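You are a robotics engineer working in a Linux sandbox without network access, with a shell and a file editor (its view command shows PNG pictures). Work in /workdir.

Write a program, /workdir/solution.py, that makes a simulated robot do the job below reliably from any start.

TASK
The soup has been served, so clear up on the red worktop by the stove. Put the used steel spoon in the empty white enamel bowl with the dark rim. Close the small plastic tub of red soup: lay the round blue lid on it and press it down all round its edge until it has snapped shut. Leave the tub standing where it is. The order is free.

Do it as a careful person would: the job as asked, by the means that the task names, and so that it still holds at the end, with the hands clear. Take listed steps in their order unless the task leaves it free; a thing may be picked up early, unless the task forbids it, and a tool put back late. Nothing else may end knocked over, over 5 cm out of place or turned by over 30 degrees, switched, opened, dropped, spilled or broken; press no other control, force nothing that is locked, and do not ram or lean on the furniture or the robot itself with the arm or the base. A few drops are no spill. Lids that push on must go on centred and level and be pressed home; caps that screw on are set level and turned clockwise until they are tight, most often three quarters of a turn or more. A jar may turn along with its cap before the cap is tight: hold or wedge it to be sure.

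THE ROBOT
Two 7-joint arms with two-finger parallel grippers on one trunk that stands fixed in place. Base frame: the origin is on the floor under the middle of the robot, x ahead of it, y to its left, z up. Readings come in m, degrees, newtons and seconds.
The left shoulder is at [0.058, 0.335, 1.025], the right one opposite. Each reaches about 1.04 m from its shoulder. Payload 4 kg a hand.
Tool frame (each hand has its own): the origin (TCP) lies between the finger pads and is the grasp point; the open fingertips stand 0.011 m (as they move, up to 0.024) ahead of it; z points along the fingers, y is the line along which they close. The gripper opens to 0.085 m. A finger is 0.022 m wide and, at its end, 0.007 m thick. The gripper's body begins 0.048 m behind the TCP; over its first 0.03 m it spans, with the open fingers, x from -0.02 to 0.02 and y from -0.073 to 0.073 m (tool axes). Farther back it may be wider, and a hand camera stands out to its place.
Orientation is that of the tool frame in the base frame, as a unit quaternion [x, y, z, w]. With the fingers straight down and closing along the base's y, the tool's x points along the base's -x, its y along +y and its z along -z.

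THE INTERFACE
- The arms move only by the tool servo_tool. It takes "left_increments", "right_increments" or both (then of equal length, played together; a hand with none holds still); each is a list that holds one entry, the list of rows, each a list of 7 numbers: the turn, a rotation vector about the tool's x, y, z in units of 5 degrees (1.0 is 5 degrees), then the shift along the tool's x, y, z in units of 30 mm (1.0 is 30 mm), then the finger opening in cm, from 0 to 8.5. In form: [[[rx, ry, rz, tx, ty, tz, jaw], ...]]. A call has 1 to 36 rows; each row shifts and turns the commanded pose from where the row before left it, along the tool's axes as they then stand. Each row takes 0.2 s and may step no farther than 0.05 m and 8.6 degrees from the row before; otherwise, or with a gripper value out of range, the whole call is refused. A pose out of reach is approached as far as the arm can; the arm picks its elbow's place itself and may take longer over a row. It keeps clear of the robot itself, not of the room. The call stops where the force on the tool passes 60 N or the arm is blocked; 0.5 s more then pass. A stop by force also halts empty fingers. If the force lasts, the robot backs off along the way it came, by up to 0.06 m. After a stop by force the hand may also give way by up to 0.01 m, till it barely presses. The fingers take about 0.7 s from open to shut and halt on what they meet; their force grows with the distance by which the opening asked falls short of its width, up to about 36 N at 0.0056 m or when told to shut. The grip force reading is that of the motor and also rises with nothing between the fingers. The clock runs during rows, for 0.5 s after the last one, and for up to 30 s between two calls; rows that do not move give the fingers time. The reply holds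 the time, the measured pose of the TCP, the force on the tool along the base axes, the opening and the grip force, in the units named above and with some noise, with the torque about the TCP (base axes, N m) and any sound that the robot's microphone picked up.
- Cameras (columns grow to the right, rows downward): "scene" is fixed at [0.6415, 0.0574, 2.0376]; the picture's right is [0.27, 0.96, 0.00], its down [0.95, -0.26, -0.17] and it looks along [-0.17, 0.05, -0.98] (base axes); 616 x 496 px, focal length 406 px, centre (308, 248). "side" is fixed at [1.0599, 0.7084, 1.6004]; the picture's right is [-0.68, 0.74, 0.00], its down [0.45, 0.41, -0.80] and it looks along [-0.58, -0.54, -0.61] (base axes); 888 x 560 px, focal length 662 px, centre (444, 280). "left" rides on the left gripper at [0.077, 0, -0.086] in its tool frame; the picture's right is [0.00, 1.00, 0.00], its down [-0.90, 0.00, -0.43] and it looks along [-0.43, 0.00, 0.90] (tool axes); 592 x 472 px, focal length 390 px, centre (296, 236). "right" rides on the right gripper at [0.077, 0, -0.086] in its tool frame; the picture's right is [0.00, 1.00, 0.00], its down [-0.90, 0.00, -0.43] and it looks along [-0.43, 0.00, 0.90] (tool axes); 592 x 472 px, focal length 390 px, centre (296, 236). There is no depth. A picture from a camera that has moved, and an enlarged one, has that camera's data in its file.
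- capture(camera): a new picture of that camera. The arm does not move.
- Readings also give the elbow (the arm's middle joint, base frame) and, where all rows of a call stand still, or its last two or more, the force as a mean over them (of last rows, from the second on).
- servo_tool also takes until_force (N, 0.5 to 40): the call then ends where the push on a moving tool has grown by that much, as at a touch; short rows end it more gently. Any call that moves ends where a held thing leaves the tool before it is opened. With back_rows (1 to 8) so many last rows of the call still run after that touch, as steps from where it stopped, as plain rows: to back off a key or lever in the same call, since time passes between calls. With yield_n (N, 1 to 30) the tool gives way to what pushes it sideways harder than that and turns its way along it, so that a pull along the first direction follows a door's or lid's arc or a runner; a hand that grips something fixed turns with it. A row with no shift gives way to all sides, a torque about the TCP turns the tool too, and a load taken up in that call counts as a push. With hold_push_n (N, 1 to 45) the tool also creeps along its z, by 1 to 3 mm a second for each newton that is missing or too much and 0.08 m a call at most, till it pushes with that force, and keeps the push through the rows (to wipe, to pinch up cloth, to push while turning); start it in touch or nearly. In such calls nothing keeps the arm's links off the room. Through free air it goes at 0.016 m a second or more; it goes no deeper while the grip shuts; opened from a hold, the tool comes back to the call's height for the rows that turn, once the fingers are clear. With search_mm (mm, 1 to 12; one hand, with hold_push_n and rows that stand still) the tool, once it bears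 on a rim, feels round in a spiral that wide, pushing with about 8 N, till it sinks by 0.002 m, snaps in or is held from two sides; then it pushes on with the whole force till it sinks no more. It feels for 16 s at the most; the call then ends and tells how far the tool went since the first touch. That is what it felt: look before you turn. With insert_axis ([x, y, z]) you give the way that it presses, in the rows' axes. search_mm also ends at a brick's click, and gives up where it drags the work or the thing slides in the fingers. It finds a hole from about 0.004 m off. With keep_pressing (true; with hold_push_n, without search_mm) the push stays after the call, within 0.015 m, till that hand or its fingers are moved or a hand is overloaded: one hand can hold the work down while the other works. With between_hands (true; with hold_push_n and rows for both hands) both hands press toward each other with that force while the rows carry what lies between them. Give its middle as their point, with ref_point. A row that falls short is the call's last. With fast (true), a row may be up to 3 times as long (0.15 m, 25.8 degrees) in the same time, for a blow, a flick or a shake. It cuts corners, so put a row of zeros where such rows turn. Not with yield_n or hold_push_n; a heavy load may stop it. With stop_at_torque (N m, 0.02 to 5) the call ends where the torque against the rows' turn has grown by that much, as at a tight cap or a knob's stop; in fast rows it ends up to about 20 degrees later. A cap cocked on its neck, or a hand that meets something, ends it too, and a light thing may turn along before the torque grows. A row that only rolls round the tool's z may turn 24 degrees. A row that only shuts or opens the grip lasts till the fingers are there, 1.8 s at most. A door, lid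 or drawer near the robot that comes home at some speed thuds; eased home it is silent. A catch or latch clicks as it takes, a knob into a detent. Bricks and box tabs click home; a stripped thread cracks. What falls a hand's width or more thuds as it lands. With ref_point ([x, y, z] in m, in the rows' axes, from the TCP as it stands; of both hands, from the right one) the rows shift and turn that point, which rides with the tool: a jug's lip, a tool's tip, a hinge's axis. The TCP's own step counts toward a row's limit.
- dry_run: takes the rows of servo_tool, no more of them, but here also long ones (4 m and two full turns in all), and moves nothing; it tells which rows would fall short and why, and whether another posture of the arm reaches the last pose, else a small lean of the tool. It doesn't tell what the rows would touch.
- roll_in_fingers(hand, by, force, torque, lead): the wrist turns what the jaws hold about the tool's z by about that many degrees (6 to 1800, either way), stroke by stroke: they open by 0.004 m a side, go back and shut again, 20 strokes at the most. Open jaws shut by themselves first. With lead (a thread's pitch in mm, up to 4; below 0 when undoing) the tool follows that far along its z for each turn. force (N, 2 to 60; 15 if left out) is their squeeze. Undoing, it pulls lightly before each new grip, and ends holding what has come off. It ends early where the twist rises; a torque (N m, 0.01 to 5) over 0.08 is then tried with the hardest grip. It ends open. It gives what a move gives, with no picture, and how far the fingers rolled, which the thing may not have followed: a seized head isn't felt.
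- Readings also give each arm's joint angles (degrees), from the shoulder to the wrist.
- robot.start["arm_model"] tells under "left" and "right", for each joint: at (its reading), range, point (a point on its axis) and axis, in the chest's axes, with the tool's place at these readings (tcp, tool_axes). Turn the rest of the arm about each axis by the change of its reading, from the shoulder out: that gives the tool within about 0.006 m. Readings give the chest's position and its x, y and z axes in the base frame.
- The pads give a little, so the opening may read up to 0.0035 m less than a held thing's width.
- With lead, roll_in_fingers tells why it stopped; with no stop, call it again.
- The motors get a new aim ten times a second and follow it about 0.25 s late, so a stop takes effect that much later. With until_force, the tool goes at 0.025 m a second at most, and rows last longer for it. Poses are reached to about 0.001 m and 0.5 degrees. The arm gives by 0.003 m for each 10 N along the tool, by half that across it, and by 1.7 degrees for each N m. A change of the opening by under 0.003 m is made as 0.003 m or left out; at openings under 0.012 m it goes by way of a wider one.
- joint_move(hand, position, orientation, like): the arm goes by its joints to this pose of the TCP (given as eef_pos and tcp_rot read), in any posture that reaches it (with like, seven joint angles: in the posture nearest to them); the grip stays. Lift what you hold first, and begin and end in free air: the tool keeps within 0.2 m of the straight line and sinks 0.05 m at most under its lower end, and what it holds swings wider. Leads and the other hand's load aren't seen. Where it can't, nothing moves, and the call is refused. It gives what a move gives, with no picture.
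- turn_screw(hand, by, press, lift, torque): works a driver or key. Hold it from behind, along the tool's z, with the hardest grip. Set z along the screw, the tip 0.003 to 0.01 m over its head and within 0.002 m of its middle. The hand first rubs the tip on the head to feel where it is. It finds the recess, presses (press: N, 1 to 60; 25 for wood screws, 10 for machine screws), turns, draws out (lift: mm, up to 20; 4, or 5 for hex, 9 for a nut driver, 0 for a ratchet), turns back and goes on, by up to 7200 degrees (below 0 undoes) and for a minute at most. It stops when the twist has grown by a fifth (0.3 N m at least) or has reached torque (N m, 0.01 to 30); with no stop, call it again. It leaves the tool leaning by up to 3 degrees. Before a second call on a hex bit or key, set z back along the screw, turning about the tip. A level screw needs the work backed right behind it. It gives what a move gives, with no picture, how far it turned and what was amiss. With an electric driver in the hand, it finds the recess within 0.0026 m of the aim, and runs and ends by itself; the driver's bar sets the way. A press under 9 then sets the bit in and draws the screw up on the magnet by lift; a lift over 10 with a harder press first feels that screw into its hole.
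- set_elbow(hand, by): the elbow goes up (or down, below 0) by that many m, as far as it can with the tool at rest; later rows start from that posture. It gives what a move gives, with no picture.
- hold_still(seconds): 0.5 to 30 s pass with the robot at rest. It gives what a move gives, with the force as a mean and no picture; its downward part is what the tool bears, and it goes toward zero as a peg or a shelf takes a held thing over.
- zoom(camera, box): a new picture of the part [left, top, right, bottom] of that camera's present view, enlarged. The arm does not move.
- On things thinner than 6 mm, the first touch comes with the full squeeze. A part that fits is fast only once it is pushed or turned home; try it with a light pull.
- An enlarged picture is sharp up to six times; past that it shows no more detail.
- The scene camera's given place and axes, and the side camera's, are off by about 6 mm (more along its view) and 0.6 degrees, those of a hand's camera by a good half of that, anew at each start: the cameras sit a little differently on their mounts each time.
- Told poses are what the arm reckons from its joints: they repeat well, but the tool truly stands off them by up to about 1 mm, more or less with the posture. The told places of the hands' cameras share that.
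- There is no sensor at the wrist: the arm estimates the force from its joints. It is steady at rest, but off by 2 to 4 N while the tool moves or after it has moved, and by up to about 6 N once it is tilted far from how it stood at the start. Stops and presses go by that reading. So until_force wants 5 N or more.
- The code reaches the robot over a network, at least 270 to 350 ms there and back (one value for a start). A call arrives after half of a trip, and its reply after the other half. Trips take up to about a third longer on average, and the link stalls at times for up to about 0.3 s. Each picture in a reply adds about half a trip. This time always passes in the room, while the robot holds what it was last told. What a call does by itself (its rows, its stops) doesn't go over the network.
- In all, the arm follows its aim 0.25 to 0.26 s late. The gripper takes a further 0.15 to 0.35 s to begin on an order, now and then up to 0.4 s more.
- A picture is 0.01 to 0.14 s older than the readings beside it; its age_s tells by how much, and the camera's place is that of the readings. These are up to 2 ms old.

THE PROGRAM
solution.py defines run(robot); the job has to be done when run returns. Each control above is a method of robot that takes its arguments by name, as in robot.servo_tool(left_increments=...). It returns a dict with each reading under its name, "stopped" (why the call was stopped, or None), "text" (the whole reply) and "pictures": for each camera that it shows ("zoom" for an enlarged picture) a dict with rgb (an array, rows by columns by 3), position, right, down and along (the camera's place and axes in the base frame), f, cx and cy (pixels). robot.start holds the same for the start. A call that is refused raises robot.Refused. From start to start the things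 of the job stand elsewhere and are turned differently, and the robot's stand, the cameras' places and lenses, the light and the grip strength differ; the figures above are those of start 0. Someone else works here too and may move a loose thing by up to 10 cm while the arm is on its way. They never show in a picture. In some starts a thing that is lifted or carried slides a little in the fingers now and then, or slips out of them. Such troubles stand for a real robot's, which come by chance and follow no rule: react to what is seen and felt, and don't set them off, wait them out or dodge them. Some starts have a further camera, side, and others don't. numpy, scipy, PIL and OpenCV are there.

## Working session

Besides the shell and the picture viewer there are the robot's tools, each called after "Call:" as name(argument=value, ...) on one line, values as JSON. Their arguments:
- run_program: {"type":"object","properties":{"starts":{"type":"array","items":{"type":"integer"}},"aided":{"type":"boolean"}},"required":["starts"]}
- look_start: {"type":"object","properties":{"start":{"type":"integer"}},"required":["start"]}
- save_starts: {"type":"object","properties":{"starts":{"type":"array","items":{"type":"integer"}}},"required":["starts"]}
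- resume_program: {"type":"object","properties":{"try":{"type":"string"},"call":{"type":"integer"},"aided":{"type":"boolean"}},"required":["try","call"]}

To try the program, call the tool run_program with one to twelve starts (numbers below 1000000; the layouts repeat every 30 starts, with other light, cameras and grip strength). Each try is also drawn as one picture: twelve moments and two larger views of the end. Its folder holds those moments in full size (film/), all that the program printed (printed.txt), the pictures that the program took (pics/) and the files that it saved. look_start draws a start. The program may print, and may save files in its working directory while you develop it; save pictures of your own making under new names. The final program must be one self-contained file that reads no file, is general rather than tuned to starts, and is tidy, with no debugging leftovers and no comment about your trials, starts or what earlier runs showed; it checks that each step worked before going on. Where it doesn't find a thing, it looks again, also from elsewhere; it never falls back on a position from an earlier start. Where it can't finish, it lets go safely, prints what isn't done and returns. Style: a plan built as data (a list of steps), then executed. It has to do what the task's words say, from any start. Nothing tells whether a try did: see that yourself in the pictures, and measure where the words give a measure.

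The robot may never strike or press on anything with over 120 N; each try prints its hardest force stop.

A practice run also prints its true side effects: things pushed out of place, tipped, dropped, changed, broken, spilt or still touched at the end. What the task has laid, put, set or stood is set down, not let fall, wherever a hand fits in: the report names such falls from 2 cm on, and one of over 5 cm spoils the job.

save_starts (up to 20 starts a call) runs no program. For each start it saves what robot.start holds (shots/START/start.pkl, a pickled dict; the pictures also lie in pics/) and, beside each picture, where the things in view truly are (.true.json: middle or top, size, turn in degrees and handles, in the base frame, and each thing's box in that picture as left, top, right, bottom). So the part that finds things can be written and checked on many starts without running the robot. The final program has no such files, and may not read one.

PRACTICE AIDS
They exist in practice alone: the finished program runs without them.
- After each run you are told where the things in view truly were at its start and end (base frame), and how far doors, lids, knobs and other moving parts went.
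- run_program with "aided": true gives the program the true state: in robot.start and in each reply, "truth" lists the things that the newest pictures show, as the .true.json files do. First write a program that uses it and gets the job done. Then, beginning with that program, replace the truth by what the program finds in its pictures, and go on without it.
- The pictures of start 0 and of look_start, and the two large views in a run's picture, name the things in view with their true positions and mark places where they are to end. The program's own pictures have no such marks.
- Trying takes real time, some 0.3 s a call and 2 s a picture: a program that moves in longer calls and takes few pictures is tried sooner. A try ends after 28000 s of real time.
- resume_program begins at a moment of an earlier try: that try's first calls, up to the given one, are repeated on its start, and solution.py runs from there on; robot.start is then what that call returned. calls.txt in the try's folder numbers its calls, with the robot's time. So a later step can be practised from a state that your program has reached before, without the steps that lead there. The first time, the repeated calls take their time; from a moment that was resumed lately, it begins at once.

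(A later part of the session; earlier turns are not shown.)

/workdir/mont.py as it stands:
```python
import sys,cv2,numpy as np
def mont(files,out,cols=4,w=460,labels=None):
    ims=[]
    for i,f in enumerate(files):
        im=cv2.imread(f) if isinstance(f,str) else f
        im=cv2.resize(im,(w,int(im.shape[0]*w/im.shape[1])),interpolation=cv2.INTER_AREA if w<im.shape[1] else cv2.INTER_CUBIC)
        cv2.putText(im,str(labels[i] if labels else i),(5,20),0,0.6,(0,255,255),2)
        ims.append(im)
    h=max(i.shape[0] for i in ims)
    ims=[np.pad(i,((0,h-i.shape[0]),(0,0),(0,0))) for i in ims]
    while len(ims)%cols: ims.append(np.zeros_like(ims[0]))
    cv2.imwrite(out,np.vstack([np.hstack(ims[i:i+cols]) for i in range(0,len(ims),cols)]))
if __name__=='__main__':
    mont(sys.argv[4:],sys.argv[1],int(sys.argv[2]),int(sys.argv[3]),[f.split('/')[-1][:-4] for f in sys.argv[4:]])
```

```bash
cd /workdir; ls; cat build.sh; wc -l parts/*; cat parts/a_base.py parts/b_view.py
```

```text
__pycache__
build.sh
dev.py
ex.py
kin.py
lib0.py
mont.py
parts
pics
runs
shots
solution.py
start0
t_b.py
t_cal.py
t_cal2.py
t_col.py
t_find.py
t_plan.py
t_plan2.py
tab.py
tmp
x1.py
#!/bin/bash
# build.sh extra.py ... : concatenates the parts and the extras
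cd /workdir; cat parts/*.py "$@" > solution.py; python3 -m py_compile solution.py
   89 parts/a_base.py
  115 parts/b_view.py
  179 parts/c_find.py
  135 parts/d_arm.py
  111 parts/e_spoonplan.py
  126 parts/f_motion.py
  755 total
"""Clear up after the soup: put the spoon in the enamel bowl and snap the lid onto the tub.

The fixed camera gives a first idea of where things are, and the hand cameras, calibrated on their own finger
pads, give the exact places. Every move is first simulated with a model of the arm and the furniture. The lid
is too wide for the jaws, so it is slid part way over the worktop's free edge and taken by its faces.
"""
import copy
from dataclasses import dataclass

import cv2
import numpy as np
from scipy.spatial.transform import Rotation

UP = np.array([0.0, 0.0, 1.0])

# Sizes (m). A round thing's shape is its radius at the top, its radius at the foot and its height.
TOP_Z, TOP_THICK, TOP_WIDTH, TOP_DEPTH = 0.91, 0.04, 0.41, 0.66
LID_R, LID_H = 0.058, 0.010
TUB_R, TUB_Z = 0.055, TOP_Z + 0.070
BOWL_R, BOWL_Z = 0.076, TOP_Z + 0.084
LID, TUB, BOWL = (LID_R, LID_R, LID_H), (TUB_R, 0.046, TUB_Z - TOP_Z), (BOWL_R, BOWL_R, 0.0)
OPEN = 0.085


class Trouble(Exception):
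    """A step did not work; the executor decides whether to try again."""


# ---------------------------------------------------------------- geometry

def unit(v):
    v = np.asarray(v, float)
    return v / (np.linalg.norm(v, axis=-1, keepdims=True) + 1e-15)


def heading(degrees):
    a = np.radians(degrees)
    return np.stack([np.cos(a), np.sin(a), np.zeros_like(a)], -1)


def bearing(v):
    return np.degrees(np.arctan2(v[..., 1], v[..., 0]))


def wrap(degrees):
    return (degrees + 180) % 360 - 180


def at_height(points, z):
    return np.asarray(points, float)[..., :2] @ np.eye(2, 3) + np.asarray(z)[..., None] * UP


def apart(a, b):
    """Distance as seen from above."""
    return np.linalg.norm(a[..., :2] - b[..., :2], axis=-1)


def grid(*values):
    """All combinations of the values, one to a row."""
    return np.stack(np.meshgrid(*values, indexing='ij'), -1).reshape(-1, len(values))


def turn(axis, degrees):
    return Rotation.from_rotvec(np.radians(degrees)[..., None] * np.eye(3)['xyz'.index(axis)]).as_matrix()


def turned(axes, v):
    return (axes @ np.asarray(v, float)[..., None])[..., 0]


def tool_axes(azimuth, tilt, roll):
    """Fingers `tilt` degrees from straight down, toward `azimuth`. Roll 180 has the camera on top, 90 on the left."""
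    return turn('z', azimuth) @ turn('y', 180 - tilt) @ turn('z', roll)


def between(a, b, pace, swing):
    """Evenly spaced poses after pose a up to pose b. A pose is a position and axes, or arrays of them."""
    rotation = Rotation.from_matrix(np.swapaxes(a[1], -1, -2) @ b[1]).as_rotvec()
    count = max(np.linalg.norm(b[0] - a[0], axis=-1).max() / pace, np.degrees(np.linalg.norm(rotation, axis=-1)).max() / swing)
    shares = np.linspace(0, 1, int(count - 1e-6) + 2)[1:]
    return [(a[0] + t * (b[0] - a[0]), a[1] @ Rotation.from_rotvec(t * rotation).as_matrix()) for t in shares]


def shifted(pose, by):
    return pose[0] + by, pose[1]


def pick(poses, which):
    return [(position[which], axes[which]) for position, axes in poses]


# ---------------------------------------------------------------- pictures

class View:
    """A picture with its camera, and the colour measures that tell the things apart."""

    def __init__(self, picture):
        red, green, blue = cv2.split(np.asarray(picture['rgb'], np.float32))
        total = red + green + blue + 20
        self.pale = np.minimum(np.minimum(red, green), blue)
        self.blue = blue - red
        self.warm = (red - green) / total
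        self.crimson = (red - 2 * green + blue - 2 * np.abs(green - blue)) / total
        self.clear = np.pad(np.ones(np.subtract(red.shape, 4), np.uint8), 2)
        self.place = np.array(picture['position'], float)
        self.axes = Rotation.from_matrix(np.array([picture[k] for k in ('right', 'down', 'along')]).T).as_matrix()
        self.f = picture['f']
        self.centre = np.array([picture['cx'], picture['cy']], float)

    def remounted(self, mount):
        """The same picture with the camera shifted (m) and turned (rad) in its own axes."""
        other = copy.copy(self)
        other.place = self.place + self.axes @ mount[:3]
        other.axes = self.axes @ Rotation.from_rotvec(mount[3:]).as_matrix()
        return other

    def pixels(self, points):
        local = (points - self.place) @ self.axes
        return self.centre + self.f * local[..., :2] / np.maximum(local[..., 2:], 1e-3)

    def hide(self, corners):
        """Leave out of account what lies behind the convex body with these corners."""
        cv2.fillConvexPoly(self.clear, cv2.convexHull(self.pixels(corners).round().astype(np.int32)), 0)

    def shows(self, pixels):
        return sample(self.clear, pixels) > 0

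    def scale(self, point):
        """Pixels to the metre at this point."""
        return self.f / max((point - self.place) @ self.axes[:, 2], 0.02)


def sample(image, pixels):
    """The image at these pixels (rows by columns by 2); zero outside."""
    where = np.clip(pixels - 0.5, -9, 9999).astype(np.float32)
    return cv2.remap(image, where[..., 0], where[..., 1], cv2.INTER_LINEAR)


def contrast(view, image, points, outward, most):
    """For each row of edge points, how much higher `image` is just inside than just outside (at most 1)."""
    scores = []
    for rows in np.array_split(points, len(points) // 2000 + 1):
        inside, outside = view.pixels(rows - outward), view.pixels(rows + outward)
        step = np.clip((sample(image, inside) - sample(image, outside)) / most, -0.5, 1)
        scores.append((step * view.shows(inside) * view.shows(outside)).mean(1))
    return np.concatenate(scores)


def in_picture(view, points, along, outward):
    """Edge points with the edge's direction and a direction off the thing, as pixels and normals to the edge."""
    pixels = view.pixels(points)
    along, outward = (view.pixels(points + 1e-4 * way) - pixels for way in (along, outward))
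    across = unit(along[:, ::-1] * [1, -1])
    return pixels, across * np.sign((across * outward).sum(1, keepdims=True))


def fit_edges(view, image, outline, guess, spread, reaches, least_step):
    """Fit a shape to the edges at which `image` falls from inside to outside.

    outline(values) gives the shape's edge in the picture, and `spread` how far each value may be off the
    guess. Returns the values and the share of the edge in view that the picture bears out.
    """
    guess, spread = np.asarray(guess, float), np.asarray(spread, float)
    values = guess
    for reach in reaches:
        points, outward = outline(values)
        pace = max(0.5, reach / 16)
        offsets = np.arange(-reach - 2 * pace, reach + 2.5 * pace, pace)
        rays = points[:, None] + offsets[:, None] * outward[:, None]
        profile = sample(cv2.GaussianBlur(image, (0, 0), max(0.6, pace)), rays)
        fall = profile[:, :-4] - profile[:, 4:]
        peak = np.clip((fall * (1 - 0.5 * (offsets[2:-2] / reach) ** 2)).argmax(1), 1, fall.shape[1] - 2)
        before, top, after = (fall[np.arange(len(fall)), peak + k] for k in (-1, 0, 1))
        vertex = np.clip(0.5 * (before - after) / np.minimum(before - 2 * top + after, -1e-9), -1, 1)
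        exists = outward.any(1)
        in_view = exists & view.shows(rays).all(1)
        good = in_view & (top > least_step)
        if good.sum() < 8:
            return values, 0.0
        miss = (offsets[peak + 2] + vertex * pace)[good]
        slope = np.stack([((outline(values + 1e-4 * step)[0] - points) * outward).sum(1)[good] * 1e4
                          for step in np.diag(spread)], 1)
        change = np.zeros(len(values))
        for width in np.geomspace(reach, max(0.4, reach / 5), 10):
            weighted = slope.T / (width ** 2 + (miss - slope @ change) ** 2)
            change = np.linalg.solve(weighted @ slope + np.eye(len(values)), weighted @ miss - (values - guess) / spread)
        values = values + change * spread
    return values, (np.abs(miss - slope @ change) < 0.4 * reach).sum() / max(in_view.sum(), 0.7 * exists.sum())


def calibrate(view, pose, gap):
    """The mounting error of a hand camera, from the light strips on the sides of its open finger pads."""
    x, inner, outer, near, far = 0.011, gap / 2 + 0.0015, gap / 2 + 0.0067, -0.0265, 0.0078
    long, short = np.linspace(near + 0.002, far - 0.002, 12), np.linspace(inner + 0.001, outer - 0.001, 6)
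    edges = [([x, side * y, z], [0, side * out, 0]) for side in (-1, 1)
             for y, out in ((inner, -1), (outer, 1)) for z in long]
    edges += [([x, side * y, z], [0, 0, out]) for side in (-1, 1) for z, out in ((near, -1), (far, 1)) for y in short]
    points, outward = (turned(pose[1], part) for part in zip(*edges))
    points, along = points + pose[0], np.cross(pose[1][:, 0], outward)
    shifts = grid(*[np.linspace(-0.009, 0.009, 19)] * 2, np.linspace(-0.014, 0.014, 15))
    scores = contrast(view, np.log(view.pale + 20), points - turned(view.axes, shifts)[:, None], 0.0012 * outward, 0.6)
    mount, support = fit_edges(view, view.pale, lambda m: in_picture(view.remounted(m), points, along, outward),
                               [*shifts[scores.argmax()], 0, 0, 0], [0.01] * 3 + [0.003] * 3, (6, 3, 2.5), 10)
    return mount if support > 0.8 else None
```

```bash
cd /workdir; cat parts/c_find.py
```

```text
# ---------------------------------------------------------------- finding things

@dataclass
class Worktop:
    """Its front corner on the free side; `u` runs from there to the wall and `v` to the stove."""
    corner: np.ndarray
    azimuth: float

    @property
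    def u(self):
        return heading(self.azimuth)

    @property
    def v(self):
        return heading(self.azimuth + 90)

    def local(self, points):
        return (points - at_height(self.corner, 0)) @ turn('z', self.azimuth)

    def point(self, u, v, z):
        return at_height(self.corner + np.multiply.outer(u, self.u) + np.multiply.outer(v, self.v), z)

    def places(self, z, pace):
        return self.point(*grid(np.arange(-0.02, TOP_DEPTH - 0.1, pace), np.arange(-0.02, TOP_WIDTH + 0.03, pace)).T, z)


@dataclass
class Spoon:
    centre: np.ndarray
    azimuth: float  # toward its head

    def point(self, along):
        return self.centre + np.multiply.outer(along, heading(self.azimuth))


def worktop_edges(view, corner, azimuth, count):
    """The front and free edges as the camera sees them: the slab's lower edge where its side shows."""
    u, v = heading(azimuth), heading(azimuth + 90)
    along, outward = np.repeat([v, u], count, 0), np.repeat([-u, -v], count, 0)
    points = corner[..., None, :] + np.tile(np.linspace(0.01, 0.39, count), 2)[:, None] * along
    return points - TOP_THICK * UP * (((view.place - points) * outward).sum(-1, keepdims=True) > 0), along, outward


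def fit_worktop(view, near, reach):
    reaches = np.maximum(4, np.array([reach, reach / 2, 0.003]) * view.scale(near.point(0.1, 0.1, TOP_Z)))
    values, support = fit_edges(view, view.crimson, lambda w: in_picture(view, *worktop_edges(view, at_height(w, TOP_Z), w[2], 60)),
                                [*near.corner[:2], near.azimuth], [reach, reach, 50 * reach], reaches, 0.05)
    return Worktop(at_height(values, TOP_Z), values[2]), support


def find_worktop(view):
    corners = grid(np.arange(0.2, 0.8, 0.01), np.arange(-0.35, 0.3, 0.01), [TOP_Z])
    smooth, found = cv2.GaussianBlur(view.crimson, (0, 0), 1.5), []
    for azimuth in range(-70, -19, 5):
        points, _, outward = worktop_edges(view, corners, azimuth, 16)
        scores = contrast(view, smooth, points, 0.012 * outward, 0.2)
        found.append((scores.max(), scores.argmax(), azimuth))
    _, best, azimuth = max(found)
    top, support = fit_worktop(view, Worktop(corners[best], azimuth), 0.025)
    return top if support > 0.5 else None


def round_outline(view, shape, centre, normal=UP):
    """The outline, from any side, of a round thing with the middle of its top at `centre`."""
    radius, foot_radius, height = shape
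    first = unit(np.cross([0, 1, 0], normal))
    plane = np.array([first, np.cross(normal, first)])
    eye = view.place - centre
    over, flare = eye @ normal, (radius - foot_radius) / max(height, 1e-6)
    grazing = np.degrees(np.arccos(np.clip((radius + flare * over) / np.linalg.norm(plane @ eye), -1, 1)))
    angles = np.arange(0, 360, 4.0)
    ring = heading(angles + bearing(plane @ eye))[:, :2] @ plane
    facing = np.abs(wrap(angles)) < grazing
    flanks = np.repeat(heading(bearing(plane @ eye) + np.array([-grazing, grazing]))[:, :2] @ plane, 12, 0)
    down = (foot_radius - radius) * flanks - height * normal
    points = np.r_[radius * ring, foot_radius * ring - height * normal,
                   radius * flanks + np.tile(np.linspace(0.2, 0.8, 12), 2)[:, None] * down]
    along = np.r_[np.tile(np.cross(normal, ring), (2, 1)), unit(down)]
    long_flanks = height * np.linalg.norm(plane @ unit(eye)) * view.scale(centre) > 12 and 0 < grazing
    exists = np.r_[facing != (over > 0), facing != (over < -height), [long_flanks] * 24]
    return in_picture(view, centre + points, along, (points + height / 2 * normal) * exists[:, None])


def fit_round(view, image, shape, guess, step, reach=0.006):
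    """Where an upright round thing near `guess` is, from the edges at which `image` falls outward."""
    values, support = fit_edges(
        view, image, lambda v: round_outline(view, np.add(shape, [v[3], v[3], 0]), v[:3]), [*guess, 0],
        [0.01, 0.01, 0.0005, 0.0005], np.maximum(3, np.array([reach, 0.003, 0.002]) * view.scale(guess)), step / 3)
    return at_height(values, guess[2]), support


def find_round(view, image, shape, places, step, accept):
    """The middle of the top of the round thing with this shape whose inside passes `accept`, seen from above."""
    radius, foot_radius, height = shape
    ring = heading(np.arange(32) * 360 / 32)
    points = places[:, None] + radius * ring
    facing = ((view.place - points) * (height * ring - (radius - foot_radius) * UP)).sum(-1, keepdims=True) > 0
    points = points + facing * ((foot_radius - radius) * ring - height * UP)
    scores = contrast(view, cv2.GaussianBlur(image, (0, 0), 0.7), points, 0.003 * ring, step)
    for _ in range(4):
        guess = places[scores.argmax()]
        centre, support = fit_round(view, image, shape, guess, step)
        inside = view.pixels(centre + np.linspace(0.15, 0.85, 8)[:, None, None] * radius * ring)
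        seen = view.shows(inside)
        if support > 0.55 and seen.any() and accept(lambda measure: sample(measure, inside)[seen]):
            return centre
        scores[apart(places, guess) < 0.03] = -1
    return None


def find_lid(view, top, z=TOP_Z + LID_H):
    return find_round(view, view.blue, LID, top.places(z, 0.004), 60, lambda inside: (inside(view.blue) > 15).mean() > 0.5)


def find_tub(view, top):
    return find_round(view, view.pale, TUB, top.places(TUB_Z, 0.004), 50,
                      lambda inside: ((inside(view.warm) > 0.2) | (inside(view.blue) > 15)).mean() > 0.12)


def find_bowl(view, top):
    return find_round(view, np.log(view.pale + 15), BOWL, top.places(BOWL_Z, 0.003), 0.7,
                      lambda inside: ((np.abs(inside(view.warm)) < 0.1) & (inside(view.pale) > 25)).mean() > 0.6)


def fit_tilted_lid(view, guess, normal=UP, reach=0.012):
    """The middle of the lid's top and its upward direction, for a lid that need not lie level."""
    values, support = fit_edges(
        view, view.blue, lambda v: round_outline(view, LID, v[:3], unit([v[3], v[4], 1])), [*guess, *normal[:2]],
        [0.01, 0.01, 0.005, 0.1, 0.1], np.maximum(3, np.array([reach, reach / 2, 0.003, 0.0015]) * view.scale(guess)), 8)
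    return values[:3], unit([values[3], values[4], 1]), support


def handle_width(along):
    return np.interp(along, (-0.078, 0.032), (0.018, 0.006))


# One side of the spoon: along it from its middle, out from its axis, and up from what it lies on.
SPOON_SIDE = np.array([(s, handle_width(s) / 2, 0.002) for s in np.linspace(-0.078, 0.028, 16)]
                      + [(0.061 - 0.0295 * np.cos(a), 0.019 * np.sin(a), 0.008) for a in np.radians(range(30, 170, 15))])


def spoon_outline(view, values):
    side = np.r_[[(-0.09, 0.0035, 0.002), (-0.085, 0.007, 0.002)], SPOON_SIDE]
    edge = turned(turn('z', values[2]), np.r_[side, side[::-1] * [1, -1, 1]])
    along = unit(np.roll(edge, -1, 0) - np.roll(edge, 1, 0))
    return in_picture(view, at_height(values, TOP_Z) + edge, along, np.cross(UP, along))


def find_spoon(view, top):
    """The spoon lying on the worktop: a grey shape with red on both sides all along."""
    pace, border = 0.0015, 0.13
    u, v = np.meshgrid(np.arange(-border, TOP_DEPTH, pace), np.arange(-border, TOP_WIDTH + border, pace))
    pixels = view.pixels(top.point(u, v, TOP_Z + 0.003))
    red = np.where(view.shows(pixels), sample(cv2.GaussianBlur(view.warm, (0, 0), 0.6), pixels), np.float32(0.1))
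    surround = cv2.blur(red, (21, 21))
    trough = (red == cv2.erode(red, np.ones((1, 3), np.uint8))) | (red == cv2.erode(red, np.ones((3, 1), np.uint8)))
    on_top = (np.minimum(u, v) > -0.02) & (u < TOP_DEPTH - 0.11) & (v < TOP_WIDTH + 0.02)
    rows, columns = np.nonzero(trough & on_top & (surround > 0.13) & (red < surround - 0.06))
    if not len(rows):
        return None

    def redness(azimuth, share, beyond):
        shape = turned(turn('z', azimuth), SPOON_SIDE * [1, share, 1] + [0, beyond, 0])
        steps = np.round(shape / pace).astype(int)
        return red[rows[:, None] + steps[:, 1], columns[:, None] + steps[:, 0]]

    found = []
    for azimuth in range(0, 360, 4):
        inside = sum(redness(azimuth, share, 0) for share in (-0.5, 0, 0.5)) / 3
        beside = np.minimum(redness(azimuth, 1, 0.006), redness(azimuth, -1, -0.006))
        scores = np.clip((beside - inside) / 0.2, -0.3, 1).mean(1)
        found.append((scores.max(), rows[scores.argmax()], columns[scores.argmax()], azimuth))
    score, row, column, azimuth = max(found)
    guess = top.point(u[row, column], v[row, column], TOP_Z)
    values, support = fit_edges(view, -view.warm, lambda s: spoon_outline(view, s), [*guess[:2], azimuth + top.azimuth],
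                                [0.005, 0.005, 4], np.maximum(3, np.array([0.008, 0.004, 0.002]) * view.scale(guess)), 0.05)
    return Spoon(at_height(values, TOP_Z), values[2]) if score > 0.5 and support > 0.4 else None
```

```bash
cd /workdir; cat parts/d_arm.py parts/e_spoonplan.py
```

```text
# ---------------------------------------------------------------- the arms and the room

def tip_reach(gap):
    """How far the fingertips stand ahead of the TCP at this opening."""
    return np.sqrt(0.0571 ** 2 - (gap / 2 - 0.005) ** 2) - 0.0328


def hand_balls(gap):
    """Balls (x, y, z, radius) in the tool frame that fill out the hand, with some room to spare."""
    half, tip = gap / 2, tip_reach(gap)
    finger = [(x, half + 0.0035, tip - back, 0.004) for x in (-0.007, 0.007) for back in (0.004, 0.017, 0.03)]
    finger += [(0, half + 0.008, tip - 0.014, 0.007), (0, half + 0.010, tip - 0.03, 0.009),
               (0, half + 0.014, tip - 0.049, 0.015), (0, 0.044 + 0.15 * gap, -0.067, 0.018), (0.055, 0.03, -0.153, 0.032)]
    body = [(0, 0, z, 0.045) for z in (-0.095, -0.13, -0.17, -0.21, -0.25)]
    body += [(0, 0, -0.065, 0.028), (-0.034, 0, -0.103, 0.028), (0.045, 0, -0.105, 0.028), (0.078, 0, -0.105, 0.031)]
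    return np.r_[finger, np.multiply(finger, [1, -1, 1, 1]), body]


def carried(balls, pose):
    """Balls given in the tool frame, in the base frame."""
    centres = pose[0][..., None, :] + balls[..., :3] @ np.swapaxes(pose[1], -1, -2)
    return np.concatenate([centres, np.broadcast_to(balls[..., 3:], (*centres.shape[:-1], 1))], -1)


class Room:
    """What an arm has to keep clear of: the furniture round the worktop, upright round things and the bowl."""

    # From and to, in the worktop's u, v and height.
    FURNITURE = np.array([
        [(0.0, 0.0, 0.0), (TOP_DEPTH, TOP_WIDTH, TOP_Z)],
        [(-0.06, 0.03, 0.0), (0.0, TOP_WIDTH, 0.86)],  # drawer handles
        [(-0.04, TOP_WIDTH, 0.0), (0.7, 1.3, 0.95)],  # stove
        [(-0.12, TOP_WIDTH, 0.0), (0.0, 1.3, 0.9)],  # its knobs and door handle
        [(0.25, -0.02, 1.33), (0.7, 0.46, 2.3)],  # wall cupboard
        [(0.12, 0.43, 1.44), (0.7, 1.3, 2.3)],  # hood
        [(0.62, -1.5, 0.0), (0.8, 1.3, 2.3)],  # wall
        [(0.4, 0.015, TOP_Z), (0.7, TOP_WIDTH, 1.05)],  # the things at the back of the worktop
    ])

    def __init__(self, top, posts, bowl):
        self.top, self.posts, self.bowl = top, posts, bowl

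    def is_clear(self, balls):
        points = balls[..., :3]
        local = self.top.local(points)
        free = [np.linalg.norm(local - np.clip(local, low, high), axis=-1) for low, high in self.FURNITURE]
        for centre, (radius, foot_radius, height) in self.posts:
            over = points[..., 2] - centre[2]
            beside = apart(points, centre) - np.interp(over, (-height, 0), (foot_radius, radius))
            free.append(np.hypot(np.maximum(beside, 0), np.maximum(over, 0)))
        if self.bowl is not None:
            free.append(np.hypot(apart(points, self.bowl) - BOWL_R - 0.001, np.maximum(points[..., 2] - BOWL_Z, 0)) - 0.005)
        return (np.min(free, 0) > balls[..., 3]).all(-1)


class Chain:
    """The joints of one arm, for many postures at once (degrees, one posture to a row)."""

    def __init__(self, model, chest, chest_axes):
        self.rest, self.range = np.array(model['at']), np.array(model['range'])
        self.points = chest + np.array(model['point']) @ chest_axes
        self.axes = unit(model['axis']) @ chest_axes
        self.tcp = chest + np.array(model['tcp']) @ chest_axes
        self.tool = Rotation.from_matrix((np.array(model['tool_axes']) @ chest_axes).T).as_matrix()
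        self.shoulder = self.points[1]

    def forward(self, postures):
        """The tool's pose, and each joint's place and axis."""
        total, place, points, axes = np.eye(3)[None], self.points[:1], [], []
        for axis, angle, link in zip(self.axes, np.radians(postures - self.rest).T, np.diff([*self.points, self.tcp], axis=0)):
            cross, angle = np.cross(np.eye(3), axis), angle[:, None, None]
            total = total @ (np.eye(3) + np.sin(angle) * cross + (1 - np.cos(angle)) * cross @ cross)
            points.append(np.broadcast_to(place, (len(postures), 3)))
            axes.append(total @ axis)
            place = place + total @ link
        return (place, total @ self.tool), np.stack(points, 1), np.stack(axes, 1)

    def solve(self, postures, pose, rounds):
        """Bring the tool to the pose with the least motion of the joints, as the robot does; and whether it got there."""
        for _ in range(rounds):
            (tcp, tool), points, axes = self.forward(postures)
            miss = np.c_[pose[0] - tcp, 0.3 * Rotation.from_matrix(pose[1] @ tool.transpose(0, 2, 1)).as_rotvec()]
            effect = np.concatenate([np.cross(axes, tcp[:, None] - points), 0.3 * axes], 2)
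            step = np.degrees(turned(effect, np.linalg.solve(effect.transpose(0, 2, 1) @ effect + 1e-4 * np.eye(6), miss[..., None])[..., 0]))
            postures = postures + step * np.minimum(1, 25 / (np.abs(step).max(1, keepdims=True) + 1e-9))
        return postures, np.linalg.norm(miss, axis=1) < 0.002

    def allows(self, postures):
        spare = np.array([5, 5, 5, 3, 5, 3, 6])
        return ((postures > self.range[:, 0] + spare) & (postures < self.range[:, 1] - spare)).all(1) & (postures[:, 3] > 14)

    def postures_for(self, pose):
        """For each pose six postures (three places of the elbow, the wrist bent either way): which pose, and the posture."""
        which, elbow = grid(np.arange(len(pose[0])), [0, -40, 40]).T
        facing = -bearing(self.wrist(pose) - self.shoulder)[which]
        seeds = np.outer(facing, [1, 0, 0, 0, 0, 0, 0]) + np.outer(elbow, [-0.9, 0, 1, 0, 0, 0, 0]) + [0, 35, 0, 80, 0, 45, 0]
        postures, reached = self.solve(seeds, (pose[0][which], pose[1][which]), 25)
        postures = wrap(np.r_[postures, postures * [1, 1, 1, 1, 1, -1, 1] + [0, 0, 0, 0, 180, 0, 180]])
        good = np.tile(reached, 2) & self.allows(postures)
        return np.tile(which, 2)[good], postures[good]

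    @staticmethod
    def wrist(pose):
        return pose[0] - 0.3095 * pose[1][..., 2]

    def stretch(self, pose):
        return np.linalg.norm(self.wrist(pose) - self.shoulder, axis=-1)

    def drawn_in(self, pose, stretch):
        """The pose, moved level toward the shoulder as far as needed to have the wrist within this distance."""
        arm = self.wrist(pose) - self.shoulder
        excess = apart(arm, 0 * arm) - np.sqrt(np.maximum(stretch ** 2 - arm[..., 2] ** 2, 0.01))
        return shifted(pose, -np.maximum(excess, 0)[..., None] * unit(at_height(arm, 0)))

    def balls(self, postures, gap):
        pose, points, _ = self.forward(postures)
        limbs = [points[:, a] + share * (points[:, b] - points[:, a]) for a, b in ((1, 3), (3, 5)) for share in (0.5, 0.75, 1)]
        limbs = np.concatenate([np.stack(limbs, 1), np.full((len(postures), len(limbs), 1), 0.075)], 2)
        return np.concatenate([carried(hand_balls(gap), pose), limbs], 1)

    def follow(self, postures, stops, room, gap, load=None):
        """Simulate straight moves from the first stop through the others: the last postures, and which moves go well."""
        postures, good = postures.copy(), np.ones(len(postures), bool)
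        for a, b in zip(stops, stops[1:]):
            for position, axes in between(a, b, 0.025, 8) if good.any() else ():
                live = np.nonzero(good)[0]
                if len(live):
                    pose = position[live], axes[live]
                    postures[live], reached = self.solve(postures[live], pose, 3)
                    good[live] = reached & self.allows(postures[live]) & room.is_clear(self.balls(postures[live], gap))
                    if load is not None:
                        good[live] &= room.is_clear(carried(load[live], pose))
        return postures, good


# ---------------------------------------------------------------- choosing how to take and set down the spoon

SPOON_GAP = 0.04
ENTRY_Z = 1.16

# Balls along the spoon, in its own frame: x toward the head, z up from what it lies on.
SPOON_BALLS = np.array([(s, 0, 0.001, 0.001) for s in np.arange(-0.09, 0.04, 0.004)]
                       + [(0.061, 0, 0.001, 0.001), (0.078, 0, 0.003, 0.001), (0.089, 0, 0.008, 0.001)]
                       + [(s, side * out, 0.008, 0.001) for s, out in ((0.061, 0.019), (0.08, 0.014)) for side in (-1, 1)])


def entry_above(chain, pose):
    """A pose high over and short of this one, from which the hand can come in and to which it can swing safely."""
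    return chain.drawn_in((at_height(pose[0], ENTRY_Z), pose[1]), 0.66)


def fingertip_pose(point, axes, gap=0.0):
    """The pose with these axes at which the fingertips' lowest corner rests on the point."""
    corner = np.multiply.outer(-0.007 * np.clip(20 * axes[..., 2, 0], -1, 1), [1, 0, 0]) + [0, 0, tip_reach(gap) - 0.004]
    return point + 0.004 * UP - turned(axes, corner), axes


def spoon_in_bowl(slope, roll):
    """The lowest pose of a spoon with this slope and roll whose head is in the bowl; the bowl's axis is the z axis."""
    axes = turn('y', slope) @ turn('x', roll)
    points = turned(axes, SPOON_BALLS[:, :3])
    shifts = np.arange(-0.07, 0.0, 0.001)
    radii = np.hypot(points[:, 0] + shifts[:, None], points[:, 1])
    ground = np.interp(radii, (0.04, 0.062, 0.069, 0.07, 0.086, 0.087), (0.007, 0.02, 0.05, 0.085, 0.085, 0)) + TOP_Z
    heights = (ground - points[:, 2]).max(1) + 0.004
    return np.array([shifts[heights.argmin()], 0, heights.min()]), axes


def spoon_placings(bowl, tub, top):
    """Poses in which the spoon may be let go, with the head on the bowl's floor and the handle on the rim, and their costs."""
    azimuth, slope, roll = grid(np.arange(0, 360, 15), (36, 43, 50, 57), np.arange(-75, 76, 15)).T
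    leaning = {key: spoon_in_bowl(*key) for key in set(zip(slope, roll))}
    position, axes = (np.array(part) for part in zip(*(leaning[key] for key in zip(slope, roll))))
    handle_end = bowl - 0.12 * heading(azimuth)
    free = (apart(handle_end, tub) > 0.125) & (top.local(handle_end)[:, 0] < 0.39)
    pose = at_height(bowl, 0) + turned(turn('z', azimuth), position), turn('z', azimuth) @ axes
    cost = (roll / 45) ** 2 + ((slope - 40) / 15) ** 2 + (apart(handle_end, tub) < 0.16)
    return pick([pose], free)[0], cost[free]


def spoon_grasps(spoon):
    """Poses that pinch the handle's edges, where along the handle they do, and their costs."""
    along, lean, roll = grid((-0.062, -0.04, -0.015), np.arange(-55, 56, 11), (0, 180)).T
    cost = (lean / 50) ** 2 + (along + 0.062) * 25 + 0.5 * (lean * (roll - 90) < -900)
    return fingertip_pose(spoon.point(along), tool_axes(spoon.azimuth, lean, roll)), along, cost


def held_as(grasp, spoon):
    """The spoon's pose in the tool frame."""
    back = np.swapaxes(grasp[1], -1, -2)
    return turned(back, spoon.centre - grasp[0]), back @ turn('z', spoon.azimuth)


def approach_stops(chain, grasp):
    hover = chain.drawn_in(shifted(grasp, 0.1 * UP), 0.71)
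    return [entry_above(chain, grasp), hover, shifted(grasp, 0.025 * UP), shifted(grasp, 0.006 * UP)]


def carry_stops(chain, grasp, held, placing):
    """The stops from just off the worktop to where the spoon is let go."""
    axes = placing[1] @ np.swapaxes(held[1], -1, -2)
    release = placing[0] - turned(axes, held[0]), axes
    lifted = chain.drawn_in(shifted(grasp, 0.135 * UP), 0.70)
    return [shifted(grasp, 0.015 * UP), lifted, chain.drawn_in(shifted(release, 0.11 * UP), 0.71), shifted(release, 0.02 * UP), release]


def plan_carry(chain, room, postures, grasp, held, costs, placings):
    """Of these grasps and the placings, the cheapest pair that can be carried out: which grasp, its cost and the stops."""
    g, p = grid(np.arange(len(costs)), np.arange(len(placings[1]))).T
    stops = carry_stops(chain, *pick([grasp, held], g), *pick([placings[0]], p))
    stretch = chain.stretch(stops[-1])
    swing = Rotation.from_matrix(stops[0][1] @ stops[-1][1].transpose(0, 2, 1)).magnitude()
    cost = costs[g] + placings[1][p] + (swing / 2) ** 2 + np.maximum(stretch - 0.69, 0) * 30
    order = np.argsort(cost)
    order = order[(stretch[order] < 0.722) & (stops[-1][1][order, 2, 2] < -0.15)]
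    for batch in np.array_split(order, len(order) // 400 + 1)[:25]:
        batch = batch[room.is_clear(carried(hand_balls(0.03), pick(stops, batch)[-1]))]
        if len(batch):
            load = carried(SPOON_BALLS[::3] + [0, 0, 0, 0.012], *pick([held], g[batch]))
            ends, good = chain.follow(postures[g[batch]], pick(stops[:3], batch), room, 0.016, load)
            good &= chain.follow(ends, pick(stops[2:], batch), room, 0.016, load - [0, 0, 0, 0.0125])[1]
            if good.any():
                best = batch[good.argmax()]
                return g[best], cost[best], pick(stops, best)
    return None


def plan_spoon(chain, room, spoon, placings):
    """The best way for this arm to take the spoon so that it can also set it down: cost, posture, stops, place on the handle."""
    grasp, along, cost = spoon_grasps(spoon)
    stops = approach_stops(chain, grasp)
    which, postures = chain.postures_for(stops[0])
    keep = chain.stretch(grasp)[which] < 0.722
    which, postures = which[keep], postures[keep]
    if not len(which):
        return None
    ends, good = chain.follow(postures, pick(stops, which), room, SPOON_GAP)
    which, postures, ends = which[good], postures[good], ends[good]
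    if not len(which):
        return None
    cost = (cost + np.maximum(chain.stretch(grasp) - 0.69, 0) * 30)[which] + np.abs(postures[:, 2]) / 150 + np.abs(postures[:, 4]) / 300
    grasp = pick([grasp], which)[0]
    carry = plan_carry(chain, room, ends, grasp, held_as(grasp, spoon), cost, placings)
    return carry and (carry[1], postures[carry[0]], pick(stops, which[carry[0]]), along[which[carry[0]]], carry[2])
```

```bash
cd /workdir; cat parts/f_motion.py; cat x1.py; cat dev.py
```

```text
# ---------------------------------------------------------------- moving and looking

class Arm:
    """One arm of the robot: its readings, the pose it was last told to hold, and its moves."""

    def __init__(self, robot, side):
        self.robot, self.side, self.reply = robot, side, robot.start
        self.chain = Chain(robot.start['arm_model'][side], np.array(robot.start['chest position']), np.array(robot.start['chest axes']))
        self.rest = np.array([0.3, 0.48 if side == 'left' else -0.48, 1.2]), tool_axes(0, 20, 180)
        self.aim, self.jaw, self.resting = self.pose, OPEN, False
        self.mount = calibrate(View(robot.start['pictures'][side]), self.pose, self.gap)

    @property
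    def pose(self):
        return np.array(self.reply[self.side + '_eef_pos']), Rotation.from_quat(self.reply[self.side + '_tcp_rot']).as_matrix()

    @property
    def posture(self):
        return np.array(self.reply[self.side + '_joint angles'])

    @property
    def gap(self):
        return self.reply[self.side + '_finger_gap']

    def play(self, poses, **options):
        """One row for each pose. Tells why the robot stopped short, if it did."""
        self.resting = False
        for first in range(0, len(poses), 36):
            rows = []
            for position, axes in poses[first:first + 36]:
                rotation = Rotation.from_matrix(self.aim[1].T @ axes).as_rotvec()
                rows.append([*(np.degrees(rotation) / 5).tolist(), *((position - self.aim[0]) @ self.aim[1] / 0.03).tolist(), float(100 * self.jaw)])
                self.aim = position, axes
            self.reply = self.robot.servo_tool(**{self.side + '_increments': [rows]}, **options)
            if self.reply['stopped']:
                self.aim = self.pose
                return self.reply['stopped']
        return None

    def move(self, *stops, pace=0.03, swing=7):
        """Go straight from stop to stop, by at most `pace` (m) and `swing` (degrees) a row."""
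        stopped = self.play([pose for a, b in zip((self.aim, *stops), stops) for pose in between(a, b, pace, swing)])
        if stopped:
            raise Trouble(f'the {self.side} hand stopped: {stopped}')
        if np.linalg.norm(self.pose[0] - self.aim[0]) > 0.015:
            self.aim = self.pose
            raise Trouble(f'the {self.side} hand fell short')

    def settle(self, pose, pace=0.01):
        """Move to the pose, and make up for what the arm misses it by."""
        self.move(pose, pace=pace)
        self.move(shifted(pose, pose[0] - self.pose[0]))

    def feel(self, pose, force, pace=0.002):
        """Go slowly toward the pose until the hand meets this force; tells whether it did."""
        start = self.aim[0]
        stopped = self.play(between(self.aim, pose, pace, 3), until_force=force)
        if stopped and 'as much as was asked' not in stopped:
            raise Trouble(f'the {self.side} hand stopped: {stopped}')
        if stopped:
            way = unit(pose[0] - start)
            self.aim = start + way * ((self.pose[0] - start) @ way), pose[1]
        return bool(stopped)

    def set_jaws(self, opening):
        if opening != self.jaw:
            self.jaw = opening
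            self.play([self.aim])

    def swing(self, pose, posture, room):
        """Go by the joints to a pose in free air, by way of the rest pose if the direct way isn't clear."""
        if self.try_swing(pose, posture, room):
            return
        self.park(room)
        if not self.try_swing(pose, posture, room):
            raise Trouble(f'the {self.side} arm finds no clear way')

    def try_swing(self, pose, posture, room):
        if not room.is_clear(self.chain.balls(np.linspace(self.posture, posture, 30)[1:], self.jaw) + [0, 0, 0, 0.015]).all():
            return False
        try:
            self.reply = self.robot.joint_move(hand=self.side, position=pose[0].tolist(), like=posture.tolist(),
                                               orientation=Rotation.from_matrix(pose[1]).as_quat().tolist())
        except self.robot.Refused:
            return False
        self.aim, self.resting = pose, False
        if self.reply['stopped']:
            self.aim = self.pose
            raise Trouble(f'the {self.side} arm stopped: {self.reply["stopped"]}')
        return True

    def park(self, room):
        if not self.resting:
            postures = self.chain.postures_for(pick([self.rest], None)[0])[1]
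            nearest = np.argsort(np.abs(postures - self.posture).sum(1) + 3 * np.abs(postures[:, 2]))
            self.resting = any(self.try_swing(self.rest, posture, room) for posture in postures[nearest])
        if not self.resting:
            raise Trouble(f'the {self.side} arm cannot get out of the way')

    def look(self):
        """A picture from the hand's camera, corrected for its mounting, with the fingers blanked out."""
        view = View(self.robot.capture(camera=self.side)['pictures'][self.side])
        if self.mount is None and self.gap > OPEN - 0.001:
            self.mount = calibrate(view, self.pose, self.gap)
        if self.mount is not None:
            view = view.remounted(self.mount)
        half, tip = self.gap / 2, tip_reach(self.gap)
        pad = grid((-0.012, 0.012), (half - 0.0005, half + 0.0075), (tip, tip - 0.038))
        back = grid((-0.008, 0.008), (half + 0.006, half + 0.0145), (tip - 0.006, tip - 0.04))
        knuckle = np.r_[grid((-0.015, 0.015), (half + 0.001, half + 0.025), [tip - 0.037]), grid((-0.02, 0.02), (0.008, 0.08), [-0.06])]
        for part in (pad, back, knuckle):
            for side in (-1, 1):
                view.hide(self.pose[0] + turned(self.pose[1], part * [1, side, 1]))
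        return view

    def plan(self, room, stops, gap, costs):
        """Of several ways (arrays of stops), the cheapest that the arm can follow: its number and first posture."""
        which, postures = self.chain.postures_for(stops[0])
        good = self.chain.follow(postures, pick(stops, which), room, gap)[1] if len(which) else []
        if not np.any(good):
            raise Trouble(f'the {self.side} arm cannot reach there')
        cost = costs[which] + np.abs(postures[:, 2]) / 150 + np.abs(postures - self.posture).sum(1) / 1000
        best = np.where(good, cost, np.inf).argmin()
        return which[best], postures[best]

def truth(robot,tag):
    T={t['name']:t for t in robot.capture(camera='scene')['truth']}
    t=T.get('spoon'); print(tag,t and (t['centre'],t['yaw'],t['tilt'],t['foot_top_z'])); return T
def run(robot):
    np.set_printoptions(suppress=True,precision=4)
    arm=Arm(robot,'left'); T=truth(robot,'start')
    top=Worktop(np.array([0.497,-0.018,0.91]),-45.)
    room=Room(top,[],at_height(T['enamel bowl']['centre'],BOWL_Z))
    def drag(s,zc,axes,jaw,ways,first=False):
        T=truth(robot,'before'); sp=Spoon(at_height(T['spoon']['centre'],TOP_Z),T['spoon']['yaw'])
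        if callable(axes): axes=axes(sp)
        pose=fingertip_pose(sp.point(s)+zc*UP,axes,jaw)
        stops=[entry_above(arm.chain,pose),shifted(pose,0.02*UP)]
        k,q=arm.plan(room,pick(stops,None),jaw,np.zeros(1))
        arm.set_jaws(jaw); arm.swing(stops[0],q,room); arm.move(stops[1])
        t=arm.feel(shifted(pose,-0.008*UP),5); print('touch',t,(arm.pose[0]-pose[0])*1000,arm.reply['left_force'])
        base=shifted(arm.aim,-0.004*UP); arm.move(base); print(arm.reply['left_force']); arm.look()
        for d,a in ways:
            c=sp.point(s); Rz=turn('z',a)
            arm.move((at_height(c,0)+Rz@(base[0]-at_height(c,0))+d,Rz@base[1]),pace=0.006,swing=3); print(arm.reply['left_force'],(arm.pose[0]-arm.aim[0])*1000)
            truth(robot,'dragged %s %s'%(d,a))
        arm.move(shifted(arm.aim,0.05*UP),pace=0.01); truth(robot,'lifted'); arm.move(entry_above(arm.chain,arm.aim))
    drag(-0.02,0.0025,lambda sp:tool_axes(sp.azimuth-90,25,180),0.06,[(np.array([-0.04,-0.04,0]),0),(np.array([-0.06,-0.06,0]),-30)])
    drag(-0.06,0.0025,tool_axes(-15,25,180),0.0,[(np.array([0.02,-0.02,0]),0),(np.array([0.04,-0.04,0]),0)])
    drag(0.061,0.002,tool_axes(-15,25,180),0.0,[(np.array([-0.03,-0.02,0]),0),(np.array([-0.07,-0.05,0]),0)])
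import numpy as np, cv2, pickle, json, glob
from lib0 import *
from mont import mont
def load(path):
    c={k:(np.array(v) if isinstance(v,list) else v) for k,v in json.load(open(path[:-4]+'.json')).items()}
    c['rgb']=cv2.imread(path)[...,::-1].copy(); return c
def start(s): return pickle.load(open(f'shots/{s}/start.pkl','rb'))
def truth(s):
    T={}
    for k in (s%30,s%30+30,s):
        for f in glob.glob(f'shots/{k}/pics/*.true.json'):
            for t in json.load(open(f))['things']: T[t['name']]=t
    return T
def back(c,uv,z):
    uv=np.asarray(uv,float)
    d=c['along']+((uv[...,:1]-c['cx'])*c['right']+(uv[...,1:]-c['cy'])*c['down'])/c['f']
    return c['position']+d*((z-c['position'][2])/d[...,2:])
def rect(c,z=0.91,x=(0.35,1.25),y=(-0.55,0.4),res=0.002):
    X,Y=np.meshgrid(np.arange(x[1],x[0],-res),np.arange(y[1],y[0],-res),indexing='ij')
    uv=proj(c,np.stack([X,Y,np.full_like(X,z)],-1)).astype(np.float32)
    return cv2.remap(c['rgb'],uv[...,0]-.5,uv[...,1]-.5,cv2.INTER_LINEAR)
def grid(c,P,e1,e2,r1,r2,g,px=0.00025):
    a=np.arange(r1[0],r1[1],px); b=np.arange(r2[1],r2[0],-px); A,Bz=np.meshgrid(a,b)
    uv=proj(c,P+A[...,None]*e1+Bz[...,None]*e2).astype(np.float32)-.5
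    im=cv2.remap(c['rgb'],uv[...,0],uv[...,1],cv2.INTER_LINEAR)[...,::-1].copy(); im=(255*(im/255.)**0.7).astype(np.uint8)
    for t in np.arange(-1,1,g):
        x=int(round((t-r1[0])/px)); y=int(round((r2[1]-t)/px)); col=(0,255,255) if abs(t)<1e-6 else (0,160,0)
        cv2.line(im,(x,0),(x,len(b)),col,1); cv2.line(im,(0,y),(len(a),y),col,1); cv2.putText(im,'%d'%round(t*1000),(0,y),0,0.4,(255,255,255)); cv2.putText(im,'%d'%round(t*1000),(x,len(b)-4),0,0.4,(255,255,255))
    return im
```

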